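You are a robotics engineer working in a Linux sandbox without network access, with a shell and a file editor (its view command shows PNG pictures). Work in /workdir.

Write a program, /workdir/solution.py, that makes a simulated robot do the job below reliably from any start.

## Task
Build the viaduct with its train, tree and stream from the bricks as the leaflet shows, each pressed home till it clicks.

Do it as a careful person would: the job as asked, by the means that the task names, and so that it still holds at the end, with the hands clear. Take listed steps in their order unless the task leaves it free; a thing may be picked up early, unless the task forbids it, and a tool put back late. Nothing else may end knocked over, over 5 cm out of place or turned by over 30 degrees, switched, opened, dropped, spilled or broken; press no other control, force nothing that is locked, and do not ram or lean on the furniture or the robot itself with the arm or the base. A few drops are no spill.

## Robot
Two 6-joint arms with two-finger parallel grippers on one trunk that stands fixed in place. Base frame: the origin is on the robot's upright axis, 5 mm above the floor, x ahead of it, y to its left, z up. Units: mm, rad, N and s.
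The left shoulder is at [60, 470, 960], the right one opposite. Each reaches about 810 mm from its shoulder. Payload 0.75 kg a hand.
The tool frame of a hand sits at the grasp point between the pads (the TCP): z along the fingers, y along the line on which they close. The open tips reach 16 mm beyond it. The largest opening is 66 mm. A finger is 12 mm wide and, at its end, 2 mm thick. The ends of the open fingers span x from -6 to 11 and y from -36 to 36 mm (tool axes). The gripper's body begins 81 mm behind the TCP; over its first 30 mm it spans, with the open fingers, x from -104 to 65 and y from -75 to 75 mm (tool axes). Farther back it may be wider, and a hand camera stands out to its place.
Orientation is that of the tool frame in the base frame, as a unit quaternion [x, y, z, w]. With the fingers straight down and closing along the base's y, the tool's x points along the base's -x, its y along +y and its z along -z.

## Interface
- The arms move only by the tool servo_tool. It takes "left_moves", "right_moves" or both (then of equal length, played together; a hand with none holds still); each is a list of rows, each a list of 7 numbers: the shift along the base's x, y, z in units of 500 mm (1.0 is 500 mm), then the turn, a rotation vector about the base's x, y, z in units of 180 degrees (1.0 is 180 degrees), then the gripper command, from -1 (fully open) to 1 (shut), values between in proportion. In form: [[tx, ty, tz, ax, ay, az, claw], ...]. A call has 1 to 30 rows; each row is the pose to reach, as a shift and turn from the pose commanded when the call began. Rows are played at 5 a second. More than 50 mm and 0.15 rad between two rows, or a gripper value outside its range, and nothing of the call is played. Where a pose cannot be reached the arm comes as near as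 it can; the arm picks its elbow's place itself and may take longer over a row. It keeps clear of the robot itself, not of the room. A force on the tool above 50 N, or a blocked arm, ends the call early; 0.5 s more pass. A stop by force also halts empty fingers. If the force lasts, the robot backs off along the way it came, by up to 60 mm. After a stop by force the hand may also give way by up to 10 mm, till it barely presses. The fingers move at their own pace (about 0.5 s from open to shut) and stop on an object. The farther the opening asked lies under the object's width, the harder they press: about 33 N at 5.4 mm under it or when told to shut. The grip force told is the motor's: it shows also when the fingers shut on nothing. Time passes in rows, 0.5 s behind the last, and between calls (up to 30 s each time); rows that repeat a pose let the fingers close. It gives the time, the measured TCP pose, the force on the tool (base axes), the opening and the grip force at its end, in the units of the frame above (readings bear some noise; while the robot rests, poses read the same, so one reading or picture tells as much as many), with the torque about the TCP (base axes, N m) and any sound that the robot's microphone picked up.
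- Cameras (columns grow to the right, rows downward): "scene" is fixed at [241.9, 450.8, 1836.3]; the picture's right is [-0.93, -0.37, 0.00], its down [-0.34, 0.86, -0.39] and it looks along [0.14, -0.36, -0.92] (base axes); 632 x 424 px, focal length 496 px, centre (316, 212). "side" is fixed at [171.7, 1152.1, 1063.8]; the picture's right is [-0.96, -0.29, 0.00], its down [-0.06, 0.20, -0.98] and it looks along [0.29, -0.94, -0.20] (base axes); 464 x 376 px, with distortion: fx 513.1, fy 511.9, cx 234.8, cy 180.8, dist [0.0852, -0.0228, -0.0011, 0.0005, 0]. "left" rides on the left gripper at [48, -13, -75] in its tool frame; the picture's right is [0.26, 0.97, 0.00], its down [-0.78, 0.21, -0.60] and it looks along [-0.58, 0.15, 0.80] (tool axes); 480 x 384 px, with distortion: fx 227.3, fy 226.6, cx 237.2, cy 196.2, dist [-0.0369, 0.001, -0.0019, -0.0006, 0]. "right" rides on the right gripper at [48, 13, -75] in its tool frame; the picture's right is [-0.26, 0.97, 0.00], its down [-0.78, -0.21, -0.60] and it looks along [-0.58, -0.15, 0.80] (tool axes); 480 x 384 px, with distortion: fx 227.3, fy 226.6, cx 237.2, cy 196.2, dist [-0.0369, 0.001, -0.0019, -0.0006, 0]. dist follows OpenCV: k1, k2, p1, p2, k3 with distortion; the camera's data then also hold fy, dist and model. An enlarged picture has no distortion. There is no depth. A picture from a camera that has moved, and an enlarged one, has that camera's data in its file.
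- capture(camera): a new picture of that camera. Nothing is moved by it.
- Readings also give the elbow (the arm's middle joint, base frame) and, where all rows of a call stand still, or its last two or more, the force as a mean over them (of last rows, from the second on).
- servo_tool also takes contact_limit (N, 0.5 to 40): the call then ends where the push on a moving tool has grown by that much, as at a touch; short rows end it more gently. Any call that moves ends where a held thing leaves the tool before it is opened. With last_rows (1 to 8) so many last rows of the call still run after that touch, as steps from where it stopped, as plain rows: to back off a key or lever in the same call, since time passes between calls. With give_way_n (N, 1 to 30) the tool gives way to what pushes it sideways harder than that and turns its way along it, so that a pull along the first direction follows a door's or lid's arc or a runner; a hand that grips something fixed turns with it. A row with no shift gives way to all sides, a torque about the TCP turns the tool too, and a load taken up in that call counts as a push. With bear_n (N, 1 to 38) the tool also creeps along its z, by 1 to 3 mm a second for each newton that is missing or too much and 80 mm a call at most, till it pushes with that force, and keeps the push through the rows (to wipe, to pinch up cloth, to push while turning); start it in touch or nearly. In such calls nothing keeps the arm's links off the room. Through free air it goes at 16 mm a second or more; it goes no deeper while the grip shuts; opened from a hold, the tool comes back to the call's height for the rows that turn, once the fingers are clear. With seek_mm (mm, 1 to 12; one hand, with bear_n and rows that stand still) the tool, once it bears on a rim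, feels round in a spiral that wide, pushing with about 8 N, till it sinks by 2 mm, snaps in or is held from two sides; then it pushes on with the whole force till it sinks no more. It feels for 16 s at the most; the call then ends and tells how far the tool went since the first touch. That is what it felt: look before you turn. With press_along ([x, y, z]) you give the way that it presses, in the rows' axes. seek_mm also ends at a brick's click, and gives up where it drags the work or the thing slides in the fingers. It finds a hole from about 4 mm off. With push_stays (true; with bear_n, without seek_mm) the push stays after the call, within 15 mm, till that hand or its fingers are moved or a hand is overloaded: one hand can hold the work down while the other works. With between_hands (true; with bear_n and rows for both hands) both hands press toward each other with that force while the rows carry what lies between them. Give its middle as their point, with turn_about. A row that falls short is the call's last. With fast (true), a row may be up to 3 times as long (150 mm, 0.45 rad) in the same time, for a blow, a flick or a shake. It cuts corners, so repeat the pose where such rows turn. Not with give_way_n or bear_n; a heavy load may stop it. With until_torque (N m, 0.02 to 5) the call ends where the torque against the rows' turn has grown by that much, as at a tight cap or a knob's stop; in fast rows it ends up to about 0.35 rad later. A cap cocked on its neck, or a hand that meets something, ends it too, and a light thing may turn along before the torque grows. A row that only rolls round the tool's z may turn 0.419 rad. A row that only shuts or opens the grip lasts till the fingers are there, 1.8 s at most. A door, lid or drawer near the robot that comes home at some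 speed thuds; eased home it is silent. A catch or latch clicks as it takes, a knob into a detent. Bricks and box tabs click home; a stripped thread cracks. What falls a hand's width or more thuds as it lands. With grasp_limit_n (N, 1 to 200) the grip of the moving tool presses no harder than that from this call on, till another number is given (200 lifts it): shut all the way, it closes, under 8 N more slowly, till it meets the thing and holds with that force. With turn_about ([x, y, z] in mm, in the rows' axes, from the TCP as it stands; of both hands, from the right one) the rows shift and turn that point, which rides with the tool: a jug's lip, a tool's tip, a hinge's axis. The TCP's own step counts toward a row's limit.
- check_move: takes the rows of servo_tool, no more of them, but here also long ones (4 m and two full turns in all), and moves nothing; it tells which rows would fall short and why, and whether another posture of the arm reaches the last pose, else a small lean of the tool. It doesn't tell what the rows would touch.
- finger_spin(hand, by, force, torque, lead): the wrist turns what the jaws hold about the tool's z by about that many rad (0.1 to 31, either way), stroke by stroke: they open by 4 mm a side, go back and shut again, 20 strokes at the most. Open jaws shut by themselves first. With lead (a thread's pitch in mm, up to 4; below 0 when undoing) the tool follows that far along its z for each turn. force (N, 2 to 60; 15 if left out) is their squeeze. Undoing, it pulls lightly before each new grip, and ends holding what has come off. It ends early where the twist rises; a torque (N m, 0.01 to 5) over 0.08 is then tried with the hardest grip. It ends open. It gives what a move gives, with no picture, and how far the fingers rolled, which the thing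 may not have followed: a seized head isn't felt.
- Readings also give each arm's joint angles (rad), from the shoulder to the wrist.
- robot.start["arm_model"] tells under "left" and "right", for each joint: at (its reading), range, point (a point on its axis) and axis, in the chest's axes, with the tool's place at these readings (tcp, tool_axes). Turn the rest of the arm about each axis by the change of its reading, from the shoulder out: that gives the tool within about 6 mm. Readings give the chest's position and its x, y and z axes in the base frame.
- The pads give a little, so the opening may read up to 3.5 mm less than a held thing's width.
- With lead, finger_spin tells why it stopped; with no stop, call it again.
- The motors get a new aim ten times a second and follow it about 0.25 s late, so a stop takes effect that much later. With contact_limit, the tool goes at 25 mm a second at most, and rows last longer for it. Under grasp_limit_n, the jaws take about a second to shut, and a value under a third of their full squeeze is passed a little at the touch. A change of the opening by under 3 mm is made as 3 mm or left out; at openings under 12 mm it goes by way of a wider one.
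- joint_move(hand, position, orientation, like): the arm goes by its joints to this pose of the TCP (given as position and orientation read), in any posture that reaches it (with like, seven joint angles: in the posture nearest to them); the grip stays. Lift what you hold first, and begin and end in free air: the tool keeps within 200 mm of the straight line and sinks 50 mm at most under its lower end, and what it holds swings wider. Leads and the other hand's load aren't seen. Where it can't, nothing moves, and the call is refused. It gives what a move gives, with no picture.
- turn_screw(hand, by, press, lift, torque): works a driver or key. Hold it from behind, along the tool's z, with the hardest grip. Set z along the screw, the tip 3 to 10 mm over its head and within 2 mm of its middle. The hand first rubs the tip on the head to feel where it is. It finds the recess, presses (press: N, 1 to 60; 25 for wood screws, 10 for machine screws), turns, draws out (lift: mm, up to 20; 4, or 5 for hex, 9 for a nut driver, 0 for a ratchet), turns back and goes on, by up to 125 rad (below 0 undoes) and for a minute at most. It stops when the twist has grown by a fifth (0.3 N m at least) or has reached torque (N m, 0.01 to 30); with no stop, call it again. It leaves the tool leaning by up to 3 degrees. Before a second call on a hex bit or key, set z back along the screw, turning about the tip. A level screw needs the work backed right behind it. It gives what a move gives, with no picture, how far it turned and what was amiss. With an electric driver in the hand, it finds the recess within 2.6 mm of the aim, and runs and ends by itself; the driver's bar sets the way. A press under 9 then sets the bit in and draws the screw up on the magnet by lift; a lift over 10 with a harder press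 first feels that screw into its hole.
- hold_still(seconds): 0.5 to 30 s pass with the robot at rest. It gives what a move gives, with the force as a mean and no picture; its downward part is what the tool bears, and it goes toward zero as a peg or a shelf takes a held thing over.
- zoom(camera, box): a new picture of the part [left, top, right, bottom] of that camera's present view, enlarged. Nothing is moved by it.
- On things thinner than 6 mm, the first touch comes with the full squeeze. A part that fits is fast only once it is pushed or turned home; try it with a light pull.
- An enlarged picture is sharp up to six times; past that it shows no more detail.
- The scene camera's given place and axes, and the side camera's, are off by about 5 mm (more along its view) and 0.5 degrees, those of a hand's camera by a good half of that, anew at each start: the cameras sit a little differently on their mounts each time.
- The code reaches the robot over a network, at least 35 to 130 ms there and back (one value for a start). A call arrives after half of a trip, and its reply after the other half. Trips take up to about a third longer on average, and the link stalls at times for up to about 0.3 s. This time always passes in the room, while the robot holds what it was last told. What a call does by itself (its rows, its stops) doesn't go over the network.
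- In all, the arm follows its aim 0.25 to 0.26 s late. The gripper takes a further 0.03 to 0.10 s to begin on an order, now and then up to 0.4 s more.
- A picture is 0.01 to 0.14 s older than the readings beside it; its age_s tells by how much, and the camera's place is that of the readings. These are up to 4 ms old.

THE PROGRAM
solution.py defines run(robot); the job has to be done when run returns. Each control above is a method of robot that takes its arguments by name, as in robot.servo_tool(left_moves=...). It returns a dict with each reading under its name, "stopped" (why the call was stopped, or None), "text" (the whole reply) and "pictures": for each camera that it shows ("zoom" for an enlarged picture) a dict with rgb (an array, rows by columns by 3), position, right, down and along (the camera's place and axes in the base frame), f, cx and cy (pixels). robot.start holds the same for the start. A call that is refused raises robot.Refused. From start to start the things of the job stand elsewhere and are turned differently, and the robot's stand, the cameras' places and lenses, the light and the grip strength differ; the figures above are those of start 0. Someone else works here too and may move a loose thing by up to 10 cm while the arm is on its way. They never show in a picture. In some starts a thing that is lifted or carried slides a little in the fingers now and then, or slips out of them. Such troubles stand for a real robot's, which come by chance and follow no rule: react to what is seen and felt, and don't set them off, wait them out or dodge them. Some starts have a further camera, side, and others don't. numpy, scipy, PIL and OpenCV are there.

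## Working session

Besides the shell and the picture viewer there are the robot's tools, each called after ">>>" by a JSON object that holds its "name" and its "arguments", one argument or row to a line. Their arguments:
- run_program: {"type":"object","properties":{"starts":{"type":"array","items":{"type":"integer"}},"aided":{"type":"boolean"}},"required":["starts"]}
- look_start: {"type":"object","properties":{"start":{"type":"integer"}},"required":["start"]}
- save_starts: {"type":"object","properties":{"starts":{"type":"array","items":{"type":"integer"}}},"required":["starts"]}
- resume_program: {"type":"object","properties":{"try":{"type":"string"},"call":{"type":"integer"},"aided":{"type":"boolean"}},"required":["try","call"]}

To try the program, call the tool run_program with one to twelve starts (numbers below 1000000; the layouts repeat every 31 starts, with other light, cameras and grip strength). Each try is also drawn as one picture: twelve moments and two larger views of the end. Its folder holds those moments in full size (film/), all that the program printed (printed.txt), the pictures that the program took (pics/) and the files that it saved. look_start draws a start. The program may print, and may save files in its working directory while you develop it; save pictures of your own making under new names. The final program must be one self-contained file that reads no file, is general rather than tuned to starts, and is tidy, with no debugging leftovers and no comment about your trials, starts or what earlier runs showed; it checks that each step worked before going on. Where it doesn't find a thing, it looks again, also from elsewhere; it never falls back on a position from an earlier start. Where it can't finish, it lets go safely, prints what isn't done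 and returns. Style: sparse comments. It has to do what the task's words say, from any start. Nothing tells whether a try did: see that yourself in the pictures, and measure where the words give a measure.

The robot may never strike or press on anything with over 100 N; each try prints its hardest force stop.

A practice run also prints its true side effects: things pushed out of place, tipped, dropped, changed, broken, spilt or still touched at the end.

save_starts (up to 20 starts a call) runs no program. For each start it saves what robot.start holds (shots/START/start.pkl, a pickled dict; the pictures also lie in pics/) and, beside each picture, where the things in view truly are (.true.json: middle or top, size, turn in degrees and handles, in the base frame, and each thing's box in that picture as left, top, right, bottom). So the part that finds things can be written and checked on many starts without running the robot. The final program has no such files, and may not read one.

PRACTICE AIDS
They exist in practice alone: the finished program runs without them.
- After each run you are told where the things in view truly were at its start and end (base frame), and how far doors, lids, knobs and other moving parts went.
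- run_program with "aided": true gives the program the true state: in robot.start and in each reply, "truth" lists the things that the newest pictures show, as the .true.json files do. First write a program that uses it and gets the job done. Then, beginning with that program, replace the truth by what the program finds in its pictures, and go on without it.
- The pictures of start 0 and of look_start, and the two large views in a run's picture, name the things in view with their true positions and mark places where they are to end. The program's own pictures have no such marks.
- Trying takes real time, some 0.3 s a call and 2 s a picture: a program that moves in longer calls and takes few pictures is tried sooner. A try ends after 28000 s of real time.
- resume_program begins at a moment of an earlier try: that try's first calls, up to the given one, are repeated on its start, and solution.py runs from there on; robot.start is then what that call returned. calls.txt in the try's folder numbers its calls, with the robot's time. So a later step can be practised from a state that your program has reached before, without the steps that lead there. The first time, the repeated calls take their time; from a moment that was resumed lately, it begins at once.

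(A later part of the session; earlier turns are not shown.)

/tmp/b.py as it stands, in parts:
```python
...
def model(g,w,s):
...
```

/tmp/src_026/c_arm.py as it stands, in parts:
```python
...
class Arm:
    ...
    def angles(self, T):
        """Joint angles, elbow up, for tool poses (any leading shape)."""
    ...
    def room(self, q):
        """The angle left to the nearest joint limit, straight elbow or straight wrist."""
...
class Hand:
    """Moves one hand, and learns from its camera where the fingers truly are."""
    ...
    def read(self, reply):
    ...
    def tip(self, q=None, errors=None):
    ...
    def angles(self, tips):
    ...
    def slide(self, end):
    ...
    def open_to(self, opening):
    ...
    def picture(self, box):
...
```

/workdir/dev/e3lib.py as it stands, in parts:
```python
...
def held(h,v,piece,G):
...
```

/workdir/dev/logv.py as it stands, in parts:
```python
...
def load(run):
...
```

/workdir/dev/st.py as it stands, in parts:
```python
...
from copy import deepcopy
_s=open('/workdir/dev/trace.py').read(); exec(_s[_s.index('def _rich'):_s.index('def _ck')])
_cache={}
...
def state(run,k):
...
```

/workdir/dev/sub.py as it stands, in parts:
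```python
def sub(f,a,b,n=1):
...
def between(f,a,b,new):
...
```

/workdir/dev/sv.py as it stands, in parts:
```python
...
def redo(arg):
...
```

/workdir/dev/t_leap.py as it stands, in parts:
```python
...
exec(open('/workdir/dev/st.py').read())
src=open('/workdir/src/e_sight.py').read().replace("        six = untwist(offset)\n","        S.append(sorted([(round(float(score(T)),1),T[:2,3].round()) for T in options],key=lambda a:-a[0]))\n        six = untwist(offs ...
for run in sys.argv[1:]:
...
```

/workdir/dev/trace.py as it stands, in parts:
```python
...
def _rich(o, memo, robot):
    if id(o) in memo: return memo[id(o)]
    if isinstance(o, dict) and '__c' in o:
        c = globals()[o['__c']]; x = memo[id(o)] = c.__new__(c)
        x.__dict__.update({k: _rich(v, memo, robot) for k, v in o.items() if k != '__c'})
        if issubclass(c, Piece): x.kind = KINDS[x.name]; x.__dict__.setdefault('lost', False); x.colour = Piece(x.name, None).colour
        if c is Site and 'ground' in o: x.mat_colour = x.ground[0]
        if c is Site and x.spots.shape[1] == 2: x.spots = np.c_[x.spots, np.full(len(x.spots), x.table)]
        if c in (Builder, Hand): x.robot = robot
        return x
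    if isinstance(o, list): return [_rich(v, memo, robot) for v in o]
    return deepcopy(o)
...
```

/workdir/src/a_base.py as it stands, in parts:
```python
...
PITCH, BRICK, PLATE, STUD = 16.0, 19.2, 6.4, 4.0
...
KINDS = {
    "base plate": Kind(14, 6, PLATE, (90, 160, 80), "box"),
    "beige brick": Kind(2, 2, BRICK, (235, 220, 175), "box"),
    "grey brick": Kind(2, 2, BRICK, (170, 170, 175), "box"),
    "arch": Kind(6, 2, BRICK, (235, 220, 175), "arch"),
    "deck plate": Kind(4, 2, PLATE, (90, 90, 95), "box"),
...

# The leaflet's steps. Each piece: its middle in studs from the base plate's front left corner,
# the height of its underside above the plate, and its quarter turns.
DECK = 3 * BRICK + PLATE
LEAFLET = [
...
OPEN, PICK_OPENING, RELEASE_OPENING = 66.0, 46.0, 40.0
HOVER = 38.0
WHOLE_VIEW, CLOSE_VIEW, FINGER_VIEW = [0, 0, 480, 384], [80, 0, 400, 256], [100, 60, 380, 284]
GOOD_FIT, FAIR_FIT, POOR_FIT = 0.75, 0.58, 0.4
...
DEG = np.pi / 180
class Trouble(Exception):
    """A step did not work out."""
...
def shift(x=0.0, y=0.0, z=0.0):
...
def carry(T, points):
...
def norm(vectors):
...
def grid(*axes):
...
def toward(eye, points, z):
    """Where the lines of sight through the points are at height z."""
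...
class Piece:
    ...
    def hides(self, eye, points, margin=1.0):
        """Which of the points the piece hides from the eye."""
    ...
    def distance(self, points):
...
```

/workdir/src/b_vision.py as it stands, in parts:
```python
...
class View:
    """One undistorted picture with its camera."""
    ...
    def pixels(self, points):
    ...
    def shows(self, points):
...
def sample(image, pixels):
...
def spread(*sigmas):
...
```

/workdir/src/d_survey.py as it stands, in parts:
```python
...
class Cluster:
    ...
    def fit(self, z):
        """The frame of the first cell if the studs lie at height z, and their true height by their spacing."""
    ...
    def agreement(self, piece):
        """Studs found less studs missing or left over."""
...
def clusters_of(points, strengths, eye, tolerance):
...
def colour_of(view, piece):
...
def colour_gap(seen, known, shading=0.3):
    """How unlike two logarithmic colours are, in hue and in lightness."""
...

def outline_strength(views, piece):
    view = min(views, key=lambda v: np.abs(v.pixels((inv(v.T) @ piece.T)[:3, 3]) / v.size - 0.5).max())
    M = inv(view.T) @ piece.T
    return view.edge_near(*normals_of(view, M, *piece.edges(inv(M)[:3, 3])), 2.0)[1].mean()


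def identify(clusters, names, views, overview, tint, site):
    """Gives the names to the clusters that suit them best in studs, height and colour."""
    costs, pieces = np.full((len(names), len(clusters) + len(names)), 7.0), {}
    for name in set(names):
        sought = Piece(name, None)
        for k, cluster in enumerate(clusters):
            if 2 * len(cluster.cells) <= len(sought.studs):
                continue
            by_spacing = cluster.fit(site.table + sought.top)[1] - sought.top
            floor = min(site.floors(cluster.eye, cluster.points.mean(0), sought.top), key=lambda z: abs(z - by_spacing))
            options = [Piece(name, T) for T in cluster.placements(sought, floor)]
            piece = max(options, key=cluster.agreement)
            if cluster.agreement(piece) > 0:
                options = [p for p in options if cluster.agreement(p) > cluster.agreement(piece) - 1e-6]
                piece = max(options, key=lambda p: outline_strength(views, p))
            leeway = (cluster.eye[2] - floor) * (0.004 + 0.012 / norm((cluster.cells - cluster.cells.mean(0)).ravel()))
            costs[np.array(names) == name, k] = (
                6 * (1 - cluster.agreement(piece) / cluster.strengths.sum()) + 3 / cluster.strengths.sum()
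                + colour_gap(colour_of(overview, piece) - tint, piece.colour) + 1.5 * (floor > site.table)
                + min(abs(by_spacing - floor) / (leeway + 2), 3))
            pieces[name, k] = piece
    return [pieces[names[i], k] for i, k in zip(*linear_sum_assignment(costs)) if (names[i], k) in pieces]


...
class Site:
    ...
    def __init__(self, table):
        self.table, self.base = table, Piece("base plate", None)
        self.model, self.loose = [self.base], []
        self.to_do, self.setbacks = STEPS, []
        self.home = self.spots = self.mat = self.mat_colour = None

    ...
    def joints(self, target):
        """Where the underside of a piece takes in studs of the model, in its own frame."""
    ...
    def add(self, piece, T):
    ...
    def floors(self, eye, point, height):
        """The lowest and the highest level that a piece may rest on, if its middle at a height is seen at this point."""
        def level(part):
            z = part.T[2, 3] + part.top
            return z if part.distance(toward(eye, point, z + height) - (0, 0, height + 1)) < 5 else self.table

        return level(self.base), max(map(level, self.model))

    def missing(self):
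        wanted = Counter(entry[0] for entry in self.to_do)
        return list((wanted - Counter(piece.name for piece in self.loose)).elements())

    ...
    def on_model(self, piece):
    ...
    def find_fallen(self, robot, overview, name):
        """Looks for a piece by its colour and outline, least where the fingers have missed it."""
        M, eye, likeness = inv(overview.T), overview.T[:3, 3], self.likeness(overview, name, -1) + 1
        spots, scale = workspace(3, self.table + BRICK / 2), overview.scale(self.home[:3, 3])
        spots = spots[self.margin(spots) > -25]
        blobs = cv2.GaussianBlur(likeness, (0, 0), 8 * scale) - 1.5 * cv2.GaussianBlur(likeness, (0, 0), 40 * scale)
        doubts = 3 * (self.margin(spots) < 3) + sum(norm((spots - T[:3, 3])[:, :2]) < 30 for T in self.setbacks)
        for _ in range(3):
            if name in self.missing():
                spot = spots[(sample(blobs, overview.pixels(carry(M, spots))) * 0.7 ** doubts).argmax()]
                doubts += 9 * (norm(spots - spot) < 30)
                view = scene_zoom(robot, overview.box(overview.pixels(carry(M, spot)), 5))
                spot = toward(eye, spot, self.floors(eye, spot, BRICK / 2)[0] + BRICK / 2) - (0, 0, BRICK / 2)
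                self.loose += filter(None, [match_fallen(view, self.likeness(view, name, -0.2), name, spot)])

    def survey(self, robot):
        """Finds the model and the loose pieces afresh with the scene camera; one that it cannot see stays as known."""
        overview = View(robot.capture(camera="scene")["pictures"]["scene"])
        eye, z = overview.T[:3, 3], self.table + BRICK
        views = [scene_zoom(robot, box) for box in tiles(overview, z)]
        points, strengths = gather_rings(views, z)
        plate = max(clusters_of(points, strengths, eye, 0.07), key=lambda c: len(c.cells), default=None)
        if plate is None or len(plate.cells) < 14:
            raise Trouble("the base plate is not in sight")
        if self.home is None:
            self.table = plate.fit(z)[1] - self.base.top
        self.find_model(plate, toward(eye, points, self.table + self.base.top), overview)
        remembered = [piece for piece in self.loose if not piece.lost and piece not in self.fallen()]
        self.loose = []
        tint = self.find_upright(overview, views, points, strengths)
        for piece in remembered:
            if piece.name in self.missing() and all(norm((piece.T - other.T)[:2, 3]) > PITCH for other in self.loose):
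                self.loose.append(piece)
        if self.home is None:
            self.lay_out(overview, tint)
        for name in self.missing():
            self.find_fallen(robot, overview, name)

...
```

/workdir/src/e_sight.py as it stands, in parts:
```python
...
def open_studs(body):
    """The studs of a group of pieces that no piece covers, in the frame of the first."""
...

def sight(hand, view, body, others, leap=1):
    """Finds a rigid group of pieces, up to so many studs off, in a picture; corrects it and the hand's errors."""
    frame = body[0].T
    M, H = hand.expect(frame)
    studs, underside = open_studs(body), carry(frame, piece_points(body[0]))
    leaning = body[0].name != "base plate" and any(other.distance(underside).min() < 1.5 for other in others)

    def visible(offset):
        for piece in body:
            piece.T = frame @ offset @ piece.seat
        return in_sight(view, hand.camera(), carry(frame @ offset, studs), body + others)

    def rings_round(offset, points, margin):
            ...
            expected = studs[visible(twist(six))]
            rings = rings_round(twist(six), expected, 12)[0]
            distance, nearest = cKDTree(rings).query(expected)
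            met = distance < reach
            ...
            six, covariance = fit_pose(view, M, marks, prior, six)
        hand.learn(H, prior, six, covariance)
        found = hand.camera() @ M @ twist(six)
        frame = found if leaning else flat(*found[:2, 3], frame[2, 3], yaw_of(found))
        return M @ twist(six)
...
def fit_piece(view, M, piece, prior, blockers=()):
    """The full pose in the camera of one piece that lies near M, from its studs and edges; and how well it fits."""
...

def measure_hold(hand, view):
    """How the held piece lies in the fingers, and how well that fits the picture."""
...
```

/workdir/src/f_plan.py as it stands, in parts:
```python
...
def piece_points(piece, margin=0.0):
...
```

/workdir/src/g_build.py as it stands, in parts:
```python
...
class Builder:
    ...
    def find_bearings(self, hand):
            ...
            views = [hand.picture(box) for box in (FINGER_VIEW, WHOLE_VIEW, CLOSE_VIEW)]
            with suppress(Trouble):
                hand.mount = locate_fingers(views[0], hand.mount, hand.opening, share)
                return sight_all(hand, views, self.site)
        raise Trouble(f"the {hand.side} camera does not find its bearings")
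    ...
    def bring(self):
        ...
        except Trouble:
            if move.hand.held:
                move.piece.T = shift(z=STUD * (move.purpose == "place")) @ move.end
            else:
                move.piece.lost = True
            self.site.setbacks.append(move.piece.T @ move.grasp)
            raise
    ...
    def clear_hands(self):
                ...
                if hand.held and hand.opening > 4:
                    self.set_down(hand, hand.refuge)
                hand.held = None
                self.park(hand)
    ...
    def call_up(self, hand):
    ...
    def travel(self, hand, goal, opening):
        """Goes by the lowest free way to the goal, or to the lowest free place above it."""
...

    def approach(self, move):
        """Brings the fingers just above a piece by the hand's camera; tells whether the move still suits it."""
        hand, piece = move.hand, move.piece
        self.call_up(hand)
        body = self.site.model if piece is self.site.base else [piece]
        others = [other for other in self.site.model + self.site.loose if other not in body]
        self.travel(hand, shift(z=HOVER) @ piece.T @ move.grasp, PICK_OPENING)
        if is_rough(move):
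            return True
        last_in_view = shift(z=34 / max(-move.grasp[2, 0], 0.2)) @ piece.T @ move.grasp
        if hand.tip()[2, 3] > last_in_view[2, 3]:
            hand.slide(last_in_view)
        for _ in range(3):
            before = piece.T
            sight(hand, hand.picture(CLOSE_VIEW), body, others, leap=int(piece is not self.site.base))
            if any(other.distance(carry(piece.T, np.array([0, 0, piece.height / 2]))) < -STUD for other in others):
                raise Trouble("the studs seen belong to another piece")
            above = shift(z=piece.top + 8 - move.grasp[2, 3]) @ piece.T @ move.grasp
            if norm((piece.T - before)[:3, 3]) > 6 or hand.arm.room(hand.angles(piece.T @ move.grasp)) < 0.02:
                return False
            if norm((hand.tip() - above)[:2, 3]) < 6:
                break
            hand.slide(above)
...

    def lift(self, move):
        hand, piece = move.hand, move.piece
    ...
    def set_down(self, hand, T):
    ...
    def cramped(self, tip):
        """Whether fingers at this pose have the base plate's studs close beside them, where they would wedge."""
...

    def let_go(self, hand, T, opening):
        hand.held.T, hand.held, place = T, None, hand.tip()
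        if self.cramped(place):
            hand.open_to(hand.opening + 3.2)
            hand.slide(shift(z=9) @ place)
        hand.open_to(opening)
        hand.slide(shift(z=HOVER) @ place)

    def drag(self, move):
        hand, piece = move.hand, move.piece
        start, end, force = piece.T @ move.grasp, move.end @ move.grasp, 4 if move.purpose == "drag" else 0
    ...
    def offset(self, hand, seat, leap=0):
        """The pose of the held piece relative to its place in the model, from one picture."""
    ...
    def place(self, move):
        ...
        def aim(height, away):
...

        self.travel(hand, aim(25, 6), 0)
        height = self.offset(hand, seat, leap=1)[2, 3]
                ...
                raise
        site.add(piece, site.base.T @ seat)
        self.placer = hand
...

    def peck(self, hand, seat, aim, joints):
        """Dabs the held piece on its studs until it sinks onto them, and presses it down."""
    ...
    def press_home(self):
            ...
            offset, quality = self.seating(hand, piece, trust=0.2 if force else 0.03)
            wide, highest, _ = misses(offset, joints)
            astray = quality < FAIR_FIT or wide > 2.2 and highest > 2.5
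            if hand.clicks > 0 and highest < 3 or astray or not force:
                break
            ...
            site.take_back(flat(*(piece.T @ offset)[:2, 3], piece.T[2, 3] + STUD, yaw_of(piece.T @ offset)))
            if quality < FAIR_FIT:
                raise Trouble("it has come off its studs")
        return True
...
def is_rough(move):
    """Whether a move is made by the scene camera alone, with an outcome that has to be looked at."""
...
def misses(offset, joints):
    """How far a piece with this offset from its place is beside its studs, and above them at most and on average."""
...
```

View /workdir/pics/m.png

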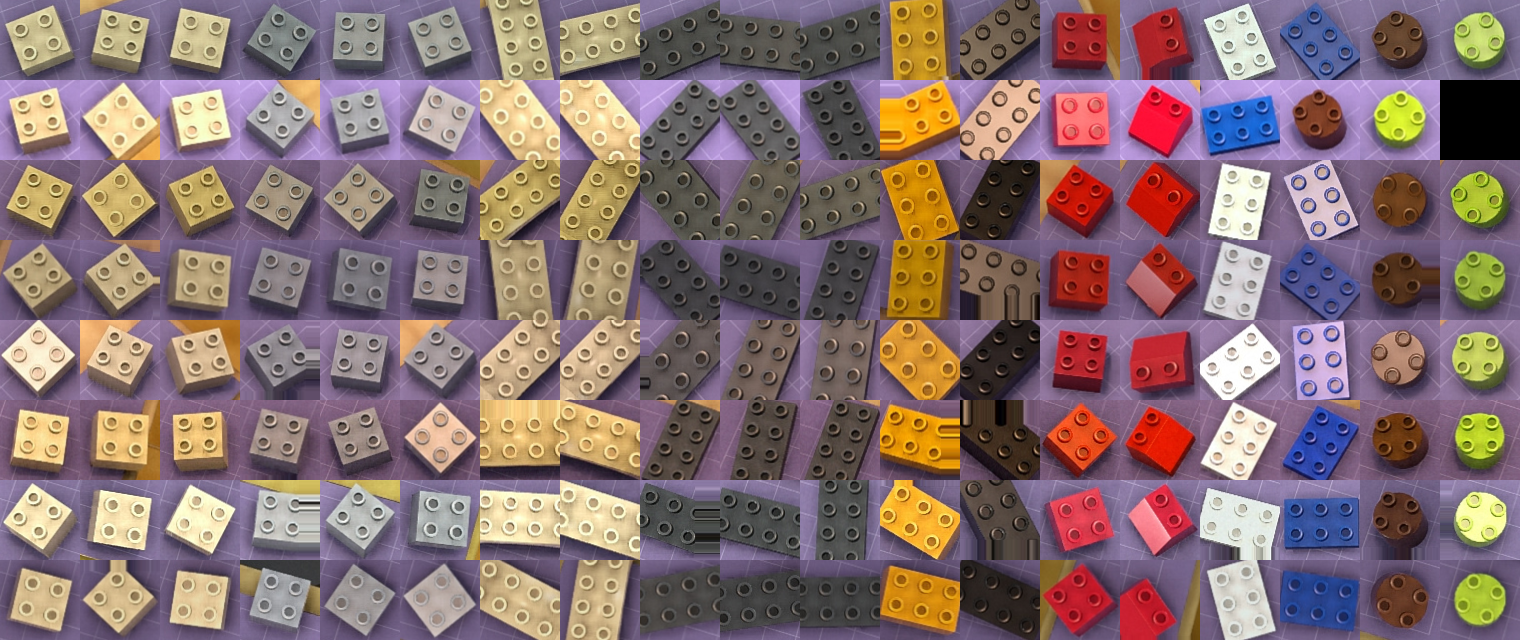

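```bash
cd /workdir && cat > dev/t_id3.py <<'E'
exec(open('/workdir/dev/t_id.py').read().split("if sys.argv[0].endswith('t_id.py')")[0])
D=pickle.load(open('/tmp/id_labels.pkl','rb')); R=[]
for f,(table,B,ps,tint) in D.items():
    ov,vs,(points,strengths),_=pickle.load(open(f,'rb')); vs=[View(v) for v in vs]; ov=View(ov); eye=ov.T[:3,3]
    cl=clusters_of(points,strengths,eye,.11)
    for n,T in ps:
        p=Piece(n,T); c=max(cl,key=lambda c:c.agreement(p)); h=c.fit(table+p.top)[1]-p.top-table
        m=carry(T,p.studs.mean(0)); v=min(vs,key=lambda v:np.abs(v.pixels(carry(inv(v.T),m))/v.size-.5).max())
        middle, reach = p.studs.mean(0) - (0, 0, STUD / 2), np.ptp(p.studs, axis=0) / 2 + 5
        P=carry(inv(v.T)@T,middle+grid(np.linspace(-1,1,41),np.linspace(-1,1,41),[0])*reach); P=P[v.shows(P)]; col=sample(v.log,v.pixels(P)); o=col.sum(1).argsort()
        dark=col[o[:len(o)//10]].mean(0)-np.median(col,0)
        R.append((f,n,h,(eye[2]-table)/norm((c.cells-c.cells.mean(0)).ravel()),colour_of(ov,p)-tint,dark,len(c.cells)))
pickle.dump(R,open('/tmp/id_feat.pkl','wb'))
for n in list(KINDS)[1:]:
    r=[x for x in R if x[1]==n]; h=np.array([x[2] for x in r]); u=np.array([x[3] for x in r]); col=np.exp(np.array([x[4] for x in r]))-15; dk=np.exp(np.array([x[4]+x[5] for x in r]))-15
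    k=col.sum(1).argmax()
    print('%-10s h %.1f sd %.1f max %.0f rel %.4f'%(n[:10],np.median(h),h.std(),abs(h).max(),(h/u).std()),np.median(col,0).round(),col[k].round(),'dark',np.median(dk,0).round(),dk[k].round(),np.log(col.sum(1)+45).std().round(2),np.log(dk.sum(1)+45).std().round(2))
E
python3 dev/t_id3.py
```

```text
beige bric h 0.1 sd 4.7 max 45 rel 0.0054 [238. 222. 173.] [281. 262. 205.] dark [141. 121.  74.] [214. 175. 123.] 0.05 0.14
grey brick h 0.5 sd 5.6 max 39 rel 0.0074 [169. 169. 180.] [229. 213. 214.] dark [81. 82. 83.] [140. 127. 127.] 0.08 0.21
arch       h -0.3 sd 2.9 max 8 rel 0.0158 [226. 208. 160.] [251. 220. 180.] dark [146. 126.  79.] [153. 125.  82.] 0.04 0.12
deck plate h 0.4 sd 3.7 max 23 rel 0.0119 [90. 90. 95.] [174. 161. 143.] dark [40. 38. 40.] [70. 61. 51.] 0.11 0.2
yellow bri h 0.7 sd 3.5 max 9 rel 0.0072 [239. 173.  21.] [278. 214. 112.] dark [159.  98.  13.] [169.  98.  19.] 0.07 0.08
black bric h -1.2 sd 6.1 max 26 rel 0.0196 [50. 43. 42.] [212. 180. 158.] dark [18. 13. 14.] [81. 57. 41.] 0.29 0.25
red brick  h 0.3 sd 5.6 max 22 rel 0.0074 [210.  42.  47.] [260. 103. 113.] dark [137.  12.  13.] [225.  41.  58.] 0.1 0.15
red slope  h -0.5 sd 8.7 max 34 rel 0.0055 [215.  45.  48.] [259.  66.  85.] dark [147.  12.  15.] [186.  13.  26.] 0.1 0.11
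white plat h 0.3 sd 3.0 max 9 rel 0.0060 [249. 264. 273.] [317. 325. 351.] dark [158. 161. 160.] [264. 248. 258.] 0.08 0.14
blue plate h 0.7 sd 4.4 max 13 rel 0.0098 [ 75. 100. 199.] [206. 199. 286.] dark [ 18.  38. 123.] [ 64.  69. 170.] 0.16 0.22
brown roun h 1.5 sd 13.4 max 73 rel 0.0158 [113.  73.  51.] [174. 128. 115.] dark [63. 30. 18.] [86. 48. 37.] 0.14 0.2
lime round h 3.8 sd 13.1 max 56 rel 0.0174 [199. 236.  89.] [232. 275. 137.] dark [103. 133.  22.] [ 95. 123.  34.] 0.07 0.12
```

```bash
cd /workdir && cat dev/sub.py; cat > /tmp/t4.py <<'E'
exec(open('/workdir/dev/lib.py').read())
R=pickle.load(open('/tmp/id_feat.pkl','rb')); runs=sorted({r[0] for r in R})
GL=np.array([225.,195,175])
def cgap(seen,name,pen,pg,sh):
    g=np.array([0,.03,.06,.12,.25,.5,.75,1.1])[:,None]; k=np.log((np.exp(Piece(name,None).colour)**2.2+g*GL**2.2))/2.2
    return (colour_gap(seen,k,sh)+pen*g[:,0]**pg).min()
def test(pen,pg,sh,hs):
    ms=[]
    for f in runs:
        r=[x for x in R if x[0]==f]; m=[]
        def cost(x,n):
            h=x[2]+KINDS[x[1]].height-KINDS[n].height
            return cgap(x[4],n,pen,pg,sh)+min(abs(h)/(hs*(4.4+.012*x[3]+2)),3)
        C={(i,n):cost(x,n) for i,x in enumerate(r) for n in KINDS if KINDS[n][:2]==KINDS[x[1]][:2]}
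        for i,a in enumerate(r):
            for j,b in enumerate(r[:i]):
                if a[1]!=b[1] and (i,b[1]) in C and 'slope' not in a[1]+b[1]: m.append((round(C[i,b[1]]+C[j,a[1]]-C[i,a[1]]-C[j,b[1]],1),a[1][:4]+'/'+b[1][:4]))
        ms.append(min(m))
    print(pen,pg,sh,hs,' '.join('%.1f %s'%m for m in sorted(ms)[:9]))
test(99,.01,.3,1)
for a in ((2,.3,.3,1),(2,.3,.15,1),(3,.2,.15,1),(2.5,.25,.12,1),(3,.25,.1,1),(3,.15,.1,1),(3,.25,.1,.7)): test(*a)
E
python3 /tmp/t4.py
```

```text
def sub(f,a,b,n=1):
    f='/workdir/'+f; s=open(f).read(); assert a in s,(f,a); open(f,'w').write(s.replace(a,b,n))
def between(f,a,b,new):
    f='/workdir/'+f; s=open(f).read(); i=s.index(a); j=s.index(b,i+1) if b else len(s); open(f,'w').write(s[:i]+new+s[j:])
99 0.01 0.3 1 0.1 blac/deck 1.0 blac/deck 1.2 blue/whit 1.4 blac/deck 1.5 blue/whit 1.6 grey/beig 1.6 grey/beig 1.7 blac/deck 2.0 grey/beig
2 0.3 0.3 1 0.9 blac/deck 1.3 blue/whit 1.5 blue/whit 1.6 grey/beig 1.6 grey/beig 1.8 blac/deck 1.9 grey/beig 2.0 brow/beig 2.0 grey/beig
2 0.3 0.15 1 1.3 blac/deck 1.3 blue/whit 1.4 grey/beig 1.6 lime/beig 1.8 lime/beig 1.9 grey/beig 2.0 blue/whit 2.0 grey/beig 2.0 grey/beig
3 0.2 0.15 1 1.2 blac/deck 1.3 blue/whit 1.4 grey/beig 1.6 lime/beig 1.8 lime/beig 1.9 grey/beig 2.0 blue/whit 2.0 grey/beig 2.0 grey/beig
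2.5 0.25 0.12 1 1.3 blac/deck 1.3 blue/whit 1.3 grey/beig 1.5 grey/beig 1.5 lime/beig 1.6 lime/beig 1.7 grey/beig 1.8 grey/beig 1.8 grey/beig
3 0.25 0.1 1 1.2 grey/beig 1.3 blac/deck 1.3 grey/beig 1.3 lime/beig 1.4 blue/whit 1.5 grey/beig 1.6 grey/beig 1.6 grey/beig 1.7 lime/beig
3 0.15 0.1 1 1.2 grey/beig 1.3 blue/whit 1.3 grey/beig 1.3 lime/beig 1.4 blac/deck 1.5 grey/beig 1.6 grey/beig 1.6 grey/beig 1.7 lime/beig
3 0.25 0.1 0.7 1.1 blac/deck 1.2 grey/beig 1.3 grey/beig 1.3 lime/beig 1.4 blue/whit 1.5 grey/beig 1.6 grey/beig 1.6 grey/beig 1.7 lime/beig
```

```bash
cd /workdir && cat > dev/t_app.py <<'E'
# quality of fit_piece and z surprise at approach pictures
exec(open('/workdir/dev/st.py').read())
import re
R=[]; _l=Hand.learn; Z=[0]
def learn(h,H,prior,six,cov): Z[0]=(six[2],prior[2,2]**.5,six[2:5]@inv(prior[2:5,2:5])@six[2:5]); _l(h,H,prior,six,cov)
Hand.learn=learn
for run in sys.argv[1:]:
    for l in open(f'/workdir/runs/{run}/trace.txt'):
        m=re.match(r'#(\d+)   sight (\D+) \[',l)
        if not m or m[2]=='base plate': continue
        b,h,v=state(run,int(m[1])); s=b.site
        p=min((p for p in s.loose if p.name==m[2]),key=lambda p:norm((p.T-h.tip())[:2,3])); others=[o for o in s.model+s.loose if o is not p]; on=s.on_model(p); z=p.T[2,3]
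        try: M=sight(h,v,[p],others)
        except Trouble as e: continue
        q=fit_piece(v,M,p,spread(.3,.3,.5,.01,.01,.01),others)[1]
        R.append((run[9:],m[1],p.name[:5],bool(on),round(q,2),round(p.T[2,3]-z),*np.round(Z[0],1)))
    _cache.clear()
pickle.dump(R,open('/tmp/app%s.pkl'%sys.argv[1],'wb'))
E
(python3 dev/t_app.py $(ls runs | grep '^027') &  python3 dev/t_app.py $(ls runs | grep -E '^02[89]'); wait); python3 - <<'E'
import pickle,glob,numpy as np
R=sum((pickle.load(open(f,'rb')) for f in glob.glob('/tmp/app0*.pkl')),[])
S=lambda r:' '.join(map(str,r[:3]+r[4:]))
print('ON',' | '.join(S(r) for r in R if r[3]))
N=[r for r in R if not r[3]]; print(len(N),np.percentile([r[4] for r in N],[1,5,10,50]))
print('LOWQ',' | '.join(S(r) for r in sorted(N,key=lambda r:r[4]) if r[4]<.5 and r[0]!='115'))
print('Z',' | '.join(S(r) for r in sorted(N,key=lambda r:-r[8])[:14] if r[0]!='115'))
E
```

```text
ON 99 436 red s 0.77 -2 -1.9 6.0 0.2 | 99 464 red s 0.55 0 -0.4 6.0 0.0 | 99 484 red s 0.74 -3 -3.2 6.0 0.5 | 99 512 red s 0.5 1 0.5 6.1 0.0 | 99 532 red s 0.78 -3 -2.9 6.0 0.6 | 109 358 deck  0.99 0 0.3 6.1 0.0 | 109 382 deck  0.94 0 0.1 6.1 0.0 | 92 275 arch 1.02 -4 -4.4 6.1 0.5 | 92 334 arch 1.01 -8 -7.8 6.1 1.7 | 92 360 arch 1.02 -8 -7.9 6.1 1.8 | 92 414 arch 1.03 -7 -6.7 6.0 1.4 | 110 153 grey  1.09 0 0.4 6.1 0.0 | 110 312 deck  0.59 -10 -10.1 6.0 2.8 | 110 544 black 0.81 0 -0.0 6.1 0.0 | 110 673 blue  0.58 -10 -10.2 6.1 2.8 | 112 100 beige 0.97 0 0.2 6.1 0.0 | 112 467 deck  0.71 -10 -10.0 6.1 2.8 | 112 695 red s 0.64 -2 -1.8 6.1 0.4 | 112 817 blue  0.58 -10 -10.3 6.1 2.9 | 113 226 grey  0.4 6 6.5 6.1 3.7 | 113 229 grey  0.46 0 -2.0 1.2 3.1 | 113 231 grey  0.54 0 -0.6 0.8 0.7 | 113 233 grey  0.51 0 3.1 0.9 12.4 | 113 235 grey  0.61 0 0.5 0.5 0.8 | 113 237 grey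  0.49 0 0.4 0.4 1.2 | 113 239 grey  0.52 0 0.1 0.4 0.1 | 113 241 grey  0.49 0 1.2 0.7 2.6 | 113 243 grey  0.56 0 -0.1 0.5 0.7 | 113 245 grey  0.52 0 -1.4 0.7 4.8 | 113 247 grey  0.52 0 1.8 0.9 4.6 | 113 249 grey  0.61 0 -1.3 0.5 7.7 | 113 251 grey  0.63 0 -1.2 0.8 2.8 | 113 253 grey  0.56 0 -0.3 0.4 1.0 | 113 281 grey  1.08 -2 -2.3 6.0 0.2 | 113 307 grey  1.07 -3 -3.4 6.1 0.3 | 113 333 grey  1.09 -3 -3.2 6.1 0.3 | 117 300 arch 0.88 29 29.7 6.1 31.5 | 117 302 arch 0.74 0 0.3 6.1 0.0 | 117 429 yello 0.97 0 -0.3 6.1 0.0 | 117 588 white 0.99 0 -0.3 6.1 0.0
592 [0.57 0.69 0.75 0.96]
LOWQ 98 379 red b 0.48 0 0.2 1.5 0.3
Z 116 557 deck  0.93 0 6.2 0.9 45.9 | 92 280 arch 1.01 0 2.2 1.1 26.3 | 116 651 deck  0.82 0 4.9 1.0 26.0 | 92 289 arch 1.01 0 -0.3 0.3 20.9 | 92 287 arch 1.02 0 1.6 0.6 20.8 | 92 282 arch 1.03 0 0.9 0.6 13.2 | 114 692 black 0.79 0 -1.7 1.0 4.0 | 114 142 beige 1.07 5 5.7 6.2 3.9 | 106 367 black 0.87 0 -1.1 1.0 2.9 | 108 28 red s 0.74 0 -3.5 2.2 2.8 | 112 613 black 0.63 0 -0.4 0.7 2.7 | 90 203 arch 0.88 0 -0.3 0.7 2.6 | 97 370 red s 0.97 0 -1.5 1.0 2.5 | 112 670 red s 0.65 0 -1.4 0.9 2.4
```

```bash
cd /workdir && cat > dev/t_mod.py <<'E'
# z/tilt surprise at looks on the model
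exec(open('/workdir/dev/st.py').read())
import re
_l=Hand.learn; Z=[0]
def learn(h,H,prior,six,cov): Z[0]=(round(six[2:5]@inv(prior[2:5,2:5])@six[2:5]),round(six[2],1),round(norm(six[3:5])/DEG,1))
Hand.learn=learn
for run in sys.argv[1:]:
    R=[]
    for l in open(f'/workdir/runs/{run}/trace.txt'):
        m=re.match(r'#(\d+) +(off|TROUBLE the model has)',l)
        if not m: continue
        b,h,v=state(run,int(m[1])); s=b.site
        if h.held: h.held.T=h.tip()@h.hold
        try: sight(h,v,s.model,s.loose,0)
        except Trouble as e: continue
        R.append((*map(float,Z[0]),int(m[1])))
    _cache.clear(); print(run[9:],len(R),sorted(R)[::-1][:3],flush=True)
E
(python3 dev/t_mod.py 027_start10{0,1,2,3,4,5} &  python3 dev/t_mod.py 027_start{96,97,98,106} 029_start116 029_start111; wait)
```

```text
100 114 [(22.0, 0.6, 0.2, 328), (13.0, 0.8, 0.1, 225), (12.0, -0.4, 0.2, 249)]
96 127 [(59.0, 1.1, 0.2, 135), (4.0, -0.2, 0.1, 278), (4.0, -0.3, 0.0, 338)]
101 98 [(2.0, 0.3, 0.0, 340), (2.0, 0.2, 0.1, 407), (2.0, 0.2, 0.1, 181)]
97 101 [(6.0, 0.4, 0.1, 176), (6.0, -0.4, 0.0, 362), (4.0, 0.4, 0.1, 254)]
102 157 [(78.0, 1.2, 0.4, 439), (15.0, 0.6, 0.2, 415), (7.0, 0.4, 0.1, 472)]
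98 132 [(9.0, 0.4, 0.1, 405), (4.0, 0.4, 0.0, 513), (4.0, 0.3, 0.1, 198)]
103 100 [(10.0, 0.1, 0.2, 384), (6.0, -0.6, 0.0, 497), (4.0, 0.4, 0.1, 499)]
106 110 [(38.0, 1.3, 0.2, 396), (31.0, -0.9, 0.2, 398), (6.0, -0.3, 0.1, 400)]
116 97 [(7.0, -2.3, 0.3, 564), (6.0, -0.4, 0.1, 290), (5.0, -1.7, 0.3, 657)]
104 106 [(8.0, 0.3, 0.1, 289), (4.0, 0.3, 0.0, 287), (4.0, 0.3, 0.0, 161)]
111 78 [(9.0, 0.5, 0.1, 132), (4.0, 0.4, 0.1, 61), (3.0, 0.3, 0.0, 65)]
105 105 [(10.0, -0.7, 0.1, 289), (8.0, -0.7, 0.0, 116), (4.0, 0.4, 0.0, 491)]
```

```bash
cd /workdir && cp -r src /tmp/src_029 && python3 - <<'E'
import sys; sys.path.insert(0,'dev')
from sub import *
sub('src/a_base.py','''

# The leaflet's steps.''','''
GLARE = np.array([225.0, 195.0, 175.0])

# The leaflet's steps.''')
sub('src/d_survey.py','''def outline_strength(''','''def top_gap(seen, known):
    """Like colour_gap, for a glossy top that may also mirror a lamp."""
    glare = np.linspace(0, 1, 12) ** 2
    return (colour_gap(seen, np.log(np.exp(2.2 * known) + np.outer(glare, GLARE ** 2.2)) / 2.2, 0.18) + 2 * glare ** 0.3).min()


def outline_strength(''')
sub('src/d_survey.py','''"""Gives the names to the clusters that suit them best in studs, height and colour."""''','''"""Gives the names to the clusters that suit them best in studs, colour, height and by what is known."""''')
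sub('src/d_survey.py','''colour_gap(colour_of(overview, piece) - tint, piece.colour) + 1.5 * (floor > site.table)
                + min(abs(by_spacing - floor) / (leeway + 2), 3))''','''top_gap(colour_of(overview, piece) - tint, piece.colour)
                + min(abs(by_spacing - floor) / (leeway + 2), 3)
                + (floor > site.table) * (1.5 + site.setbacks_near(piece.T[:3, 3]))
                - 3 * any(old.name == name and norm((old.T - piece.T)[:2, 3]) < 10 for old in site.remembered))''')
sub('src/d_survey.py','''self.model, self.loose = [self.base], []''','''self.model, self.loose, self.remembered = [self.base], [], []''')
sub('src/d_survey.py','''    def missing(self):''','''    def setbacks_near(self, points):
        return sum(norm((points - T[:3, 3])[..., :2]) < 30 for T in self.setbacks)

    def missing(self):''')
sub('src/d_survey.py','''sum(norm((spots - T[:3, 3])[:, :2]) < 30 for T in self.setbacks)''','self.setbacks_near(spots)')
sub('src/d_survey.py','        remembered = [','        self.remembered = [')
sub('src/d_survey.py','for piece in remembered','for piece in self.remembered')
sub('src/e_sight.py','''        hand.learn(H, prior, six, covariance)
        found''','''        if not leaning:
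            if abs(six[2]) > 2.5 + 3 * np.sqrt(prior[2, 2]):
                raise Trouble(f"the {body[0].name} does not lie flat on the table")
            hand.learn(H, prior, six, covariance)
        found''')
sub('src/e_sight.py','''def sight(hand, view, body, others, leap=1):''','''def sight(hand, view, body, others, leap=1, leaning=False):''')
between('src/e_sight.py','''    studs, underside = open_studs''','''
    def visible''','''    studs = open_studs(body)
''')
E
grep -n "sight(" src/*.py | grep -v in_sight; python3 dev/st.py 480 029_start115 325 345 028_start92 280
```

```text
src/e_sight.py:34:def sight(hand, view, body, others, leap=1, leaning=False):
src/g_build.py:176:            sight(hand, hand.picture(CLOSE_VIEW), body, others, leap=int(piece is not self.site.base))
src/g_build.py:231:        M, spot = sight(hand, view, body, others, 0 if confirmed else leap), hand.tip()[:3, 3]
```

View /workdir/pics/m.png

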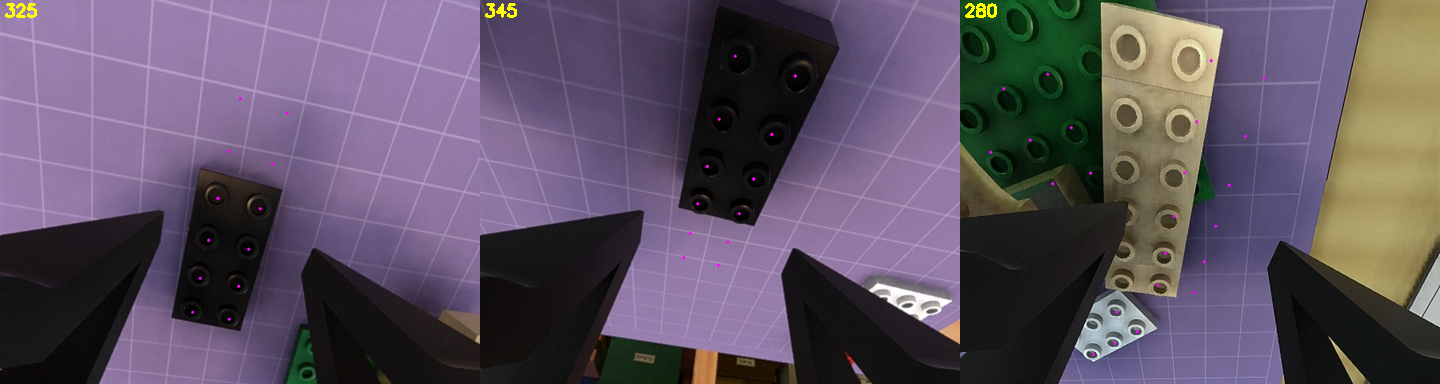

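```bash
cd /workdir && python3 - <<'E'
import sys; sys.path.insert(0,'dev')
from sub import *
f='src/g_build.py'
between(f,'    def approach(','    def lift(','''    def approach(self, move):
        """Brings the fingers just above a piece by the hand's camera; tells whether the move still suits it."""
        hand, piece = move.hand, move.piece
        self.call_up(hand)
        self.travel(hand, shift(z=HOVER) @ piece.T @ move.grasp, PICK_OPENING)
        if is_rough(move):
            return True
        last_in_view = shift(z=34 / max(-move.grasp[2, 0], 0.2)) @ piece.T @ move.grasp
        if hand.tip()[2, 3] > last_in_view[2, 3]:
            hand.slide(last_in_view)
        for least_fit in (FAIR_FIT, POOR_FIT, POOR_FIT):
            before = piece.T
            sight_piece(hand, piece, self.site, least_fit)
            above = shift(z=piece.top + 8 - move.grasp[2, 3]) @ piece.T @ move.grasp
            if norm((piece.T - before)[:3, 3]) > 6 or hand.arm.room(hand.angles(piece.T @ move.grasp)) < 0.02:
                return False
            if norm((hand.tip() - above)[:2, 3]) < 6:
                break
            hand.slide(above)
        return True

''')
sub('src/e_sight.py','''def measure_hold(''','''def sight_piece(hand, piece, site, least_fit):
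    """Corrects the pose of a piece or of the model. Among others, a piece may be tilted or be mistaken for them."""
    view, others = hand.picture(CLOSE_VIEW), [other for other in site.model + site.loose if other is not piece]
    underside = carry(piece.T, piece_points(piece))
    touching = site.on_model(piece) or any(other.distance(underside).min() < 1.5 for other in others)
    if piece is site.base:
        sight(hand, view, site.model, site.loose, leap=0)
    elif touching or site.setbacks_near(piece.T[:3, 3]):
        M = sight(hand, view, [piece], others, leaning=True)
        quality = fit_piece(view, M, piece, spread(0.3, 0.3, 0.5, 0.01, 0.01, 0.01), others)[1]
        their_studs = cKDTree(np.vstack([carry(other.T, other.studs) for other in others]))
        if touching and quality < least_fit or np.median(their_studs.query(carry(piece.T, piece.studs))[0]) < STUD:
            raise Trouble("the studs seen belong to another piece")
    else:
        sight(hand, view, [piece], others)


def measure_hold(''')
sub(f,'''                move.piece.T = shift(z=STUD * (move.purpose == "place")) @ move.end
            else:
                move.piece.lost = True
''','''XX''')
sub(f,'''            if move.hand.held:
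XX            self.site.setbacks.append(move.piece.T @ move.grasp)''','''            move.piece.lost = True
            self.site.setbacks.append((move.end if move.hand.held else move.piece.T) @ move.grasp)''')
sub(f,'''                    self.set_down(hand, hand.refuge)
''','''                    with suppress(Trouble):
                        self.set_down(hand, hand.refuge)
''')
between(f,'    def let_go(','    def drag(','''    def let_go(self, hand, T, opening):
        hand.held.T, hand.held.lost = T, False
        hand.held, place = None, hand.tip()
        if self.cramped(place):
            hand.open_to(hand.opening + 3.2)
            hand.slide(shift(z=9) @ place)
        hand.open_to(opening)
        hand.slide(shift(z=HOVER + min((T - place @ hand.hold)[2, 3] + STUD, 0)) @ place)

''')
between(f,'''        self.travel(hand, aim(25, 6), 0)''','''        site.add(piece''','''        hand.clicks, joints = 0, site.joints(target)
        try:
            self.lower(hand, seat, aim)
            self.peck(hand, seat, aim, joints)
        except Trouble:
            # A piece that may have sunk or slipped onto its studs is left there, or it would take the model up with it.
            wide, _, height = misses(inv(site.base.T @ seat) @ hand.tip() @ hand.hold, joints)
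            clear = height > STUD + 1 or wide > (2.5 if height > STUD - 1 else PITCH)
            if clear and hand.clicks < 1 and hand.opening > 20:
                raise
''')
sub(f,'''    def peck(''','''    def lower(self, hand, seat, aim):
        self.travel(hand, aim(25, 6), 0)
        height = self.offset(hand, seat, leap=1)[2, 3]
        while height > 30:
            hand.slide(aim(height - 15, 6))
            height = min(self.offset(hand, seat)[2, 3], height - 15)
        hand.slide(aim(10, 5))
        self.offset(hand, seat)

    def peck(''')
sub(f,'''            wide, highest, _ = misses(offset, joints)
            astray = quality < FAIR_FIT or wide > 2.2 and highest > 2.5''','''            wide, highest, _ = misses(offset, joints)
            absent = quality < FAIR_FIT or highest < -STUD
            astray = absent or wide > 2.2 and highest > 2.5''')
sub(f,'''            if quality < FAIR_FIT:
                raise Trouble("it has come off its studs")''','''            if absent:
                raise Trouble("it is not on its studs")''')
sub('dev/trace.py',"        if c is Site and 'ground' in o","        if c is Site: x.__dict__.setdefault('remembered', [])\n        if c is Site and 'ground' in o")
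E
sed -n '/def bring/,/def perform/p' src/g_build.py; (python3 dev/t_id.py & python3 dev/t_sv.py 029_start111 029_start116 029_start113 | cut -c1-600; wait)
```

```text
    def bring(self):
        """Brings the next piece one move nearer to its place; tells whether it is there."""
        move = next(filter(None, next_moves(self.site, self.hands)), None)
        if not move:
            raise Trouble("none is seen within reach")
        try:
            return self.approach(move) and self.perform(move)
        except Trouble:
            move.piece.lost = True
            self.site.setbacks.append((move.end if move.hand.held else move.piece.T) @ move.grasp)
            raise

    def perform(self, move):
029_start111 | #270 Piece:deck plate@[ 1. 27. 10.] CHANGED deck plate | #343 -blue plate | #800 Piece:deck plate@[ 2. 25. 10.]
029_start116 | #347 Piece:deck plate@[ 1. 16. 68.] CHANGED deck plate | #421 -black brick
029_start113 | #212 Piece:grey brick@[96. 16. 30.] | #260 Fallen:grey brick@[122. 105.   0.][-0.  0. -1.]
1.2 018_start3 black brick deck plate [] []
1.3 029_start112 blue plate white plate [] []
1.5 026_start93 beige brick grey brick [] []
1.6 029_start110 beige brick lime round brick [] []
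1.9 021_start33 beige brick lime round brick [] []
1.9 029_start111 blue plate white plate [] []
2.0 028_start92 beige brick grey brick [] []
2.1 024_start70 beige brick grey brick [] []
2.1 027_start101 beige brick grey brick [] []
2.1 027_start107 beige brick grey brick [] []
2.2 023_start87 beige brick grey brick [] []
2.3 021_start61 beige brick grey brick [] []
2.3 028_start94 beige brick grey brick [] []
2.5 022_start69 beige brick grey brick [] []
3.0 025_start76 beige brick grey brick [] ['white plate']
3.0 029_start116 beige brick grey brick [] ['white plate']
```

```bash
cd /workdir && cat > /tmp/t5.py <<'E'
exec(open('/workdir/dev/sv.py').read().split("if sys.argv[0].endswith('sv.py')")[0])
_i=identify; once=[]
def identify(cl,names,views,ov,tint,site):
    if not once:
        once.append(1)
        for c in cl:
            m=c.points.mean(0)
            if site.base.distance(m)<30: print(len(c.cells),c.cells.tolist(),carry(inv(site.base.T),m).round(),c.fit(site.table+10)[1]-10.4-site.table,np.array(site.floors(c.eye,m,10.4))-site.table, c.eye)
    return _i(cl,names,views,ov,tint,site)
s,g=redo('029_start111:270')
E
python3 /tmp/t5.py
```

```text
6 [[-0.0, 0.0], [1.0, 0.0], [0.0, 1.0], [1.0, 1.0], [0.0, 2.0], [0.0, 3.0]] [ 6. 25. 19.] 30.249412318221857 [10.4 68. ] [ 215.2  265.5 1767.9]
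```

```bash
cd /workdir && python3 - <<'E'
import sys; sys.path.insert(0,'dev')
from sub import *
sub('src/d_survey.py','''        return level(self.base), max(map(level, self.model))''','''        beneath = [part for part in self.model if part.hides(eye, toward(eye, point, self.table + height), -2)]
        return max(map(level, [self.base] + beneath)), max(map(level, self.model))''')
E
python3 dev/t_sv.py 029_start111 029_start114 029_start110| cut -c1-900; ./mk.sh && python3 dev/mock.py 3 | tail -3
```

```text
029_start111 | #270 Piece:deck plate@[-0. 16. 68.] CHANGED deck plate | #343 -blue plate | #800 -blue plate CHANGED deck plate CHANGED blue plate | #825 Piece:deck plate@[-9. 17. 68.] CHANGED deck plate
029_start114 | #101 Piece:beige brick@[96. 17. 10.] | #120 Fallen:beige brick@[115.  55.   0.][-0.  0. -1.] | #294 Piece:arch@[-48.  17.  49.] | #313 Fallen:arch@[ -4. -71.   0.][ 0. -1. -0.] | #346 Fallen:arch@[40. 93.  0.][-1.  0.  0.] | #779 Piece:red slope@[  4.  15. 113.] CHANGED red slope | #798 -red slope
029_start110 | #136 Piece:grey brick@[ 1. 17. 30.] | #295 Piece:deck plate@[-64.  18.  68.] | #316 Fallen:deck plate@[-113.   63.    0.][-0.  0. -1.] | #381 Fallen:deck plate@[-22. 146.   0.][-0.  0. -1.] | #416 Fallen:deck plate@[-133.  195.    0.][-0.  0. -1.] | #527 Piece:black brick@[39.  5. 74.] | #656 Piece:blue plate@[-48. -24.  10.] | #704 -blue plate
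built
3 sim time 681
```

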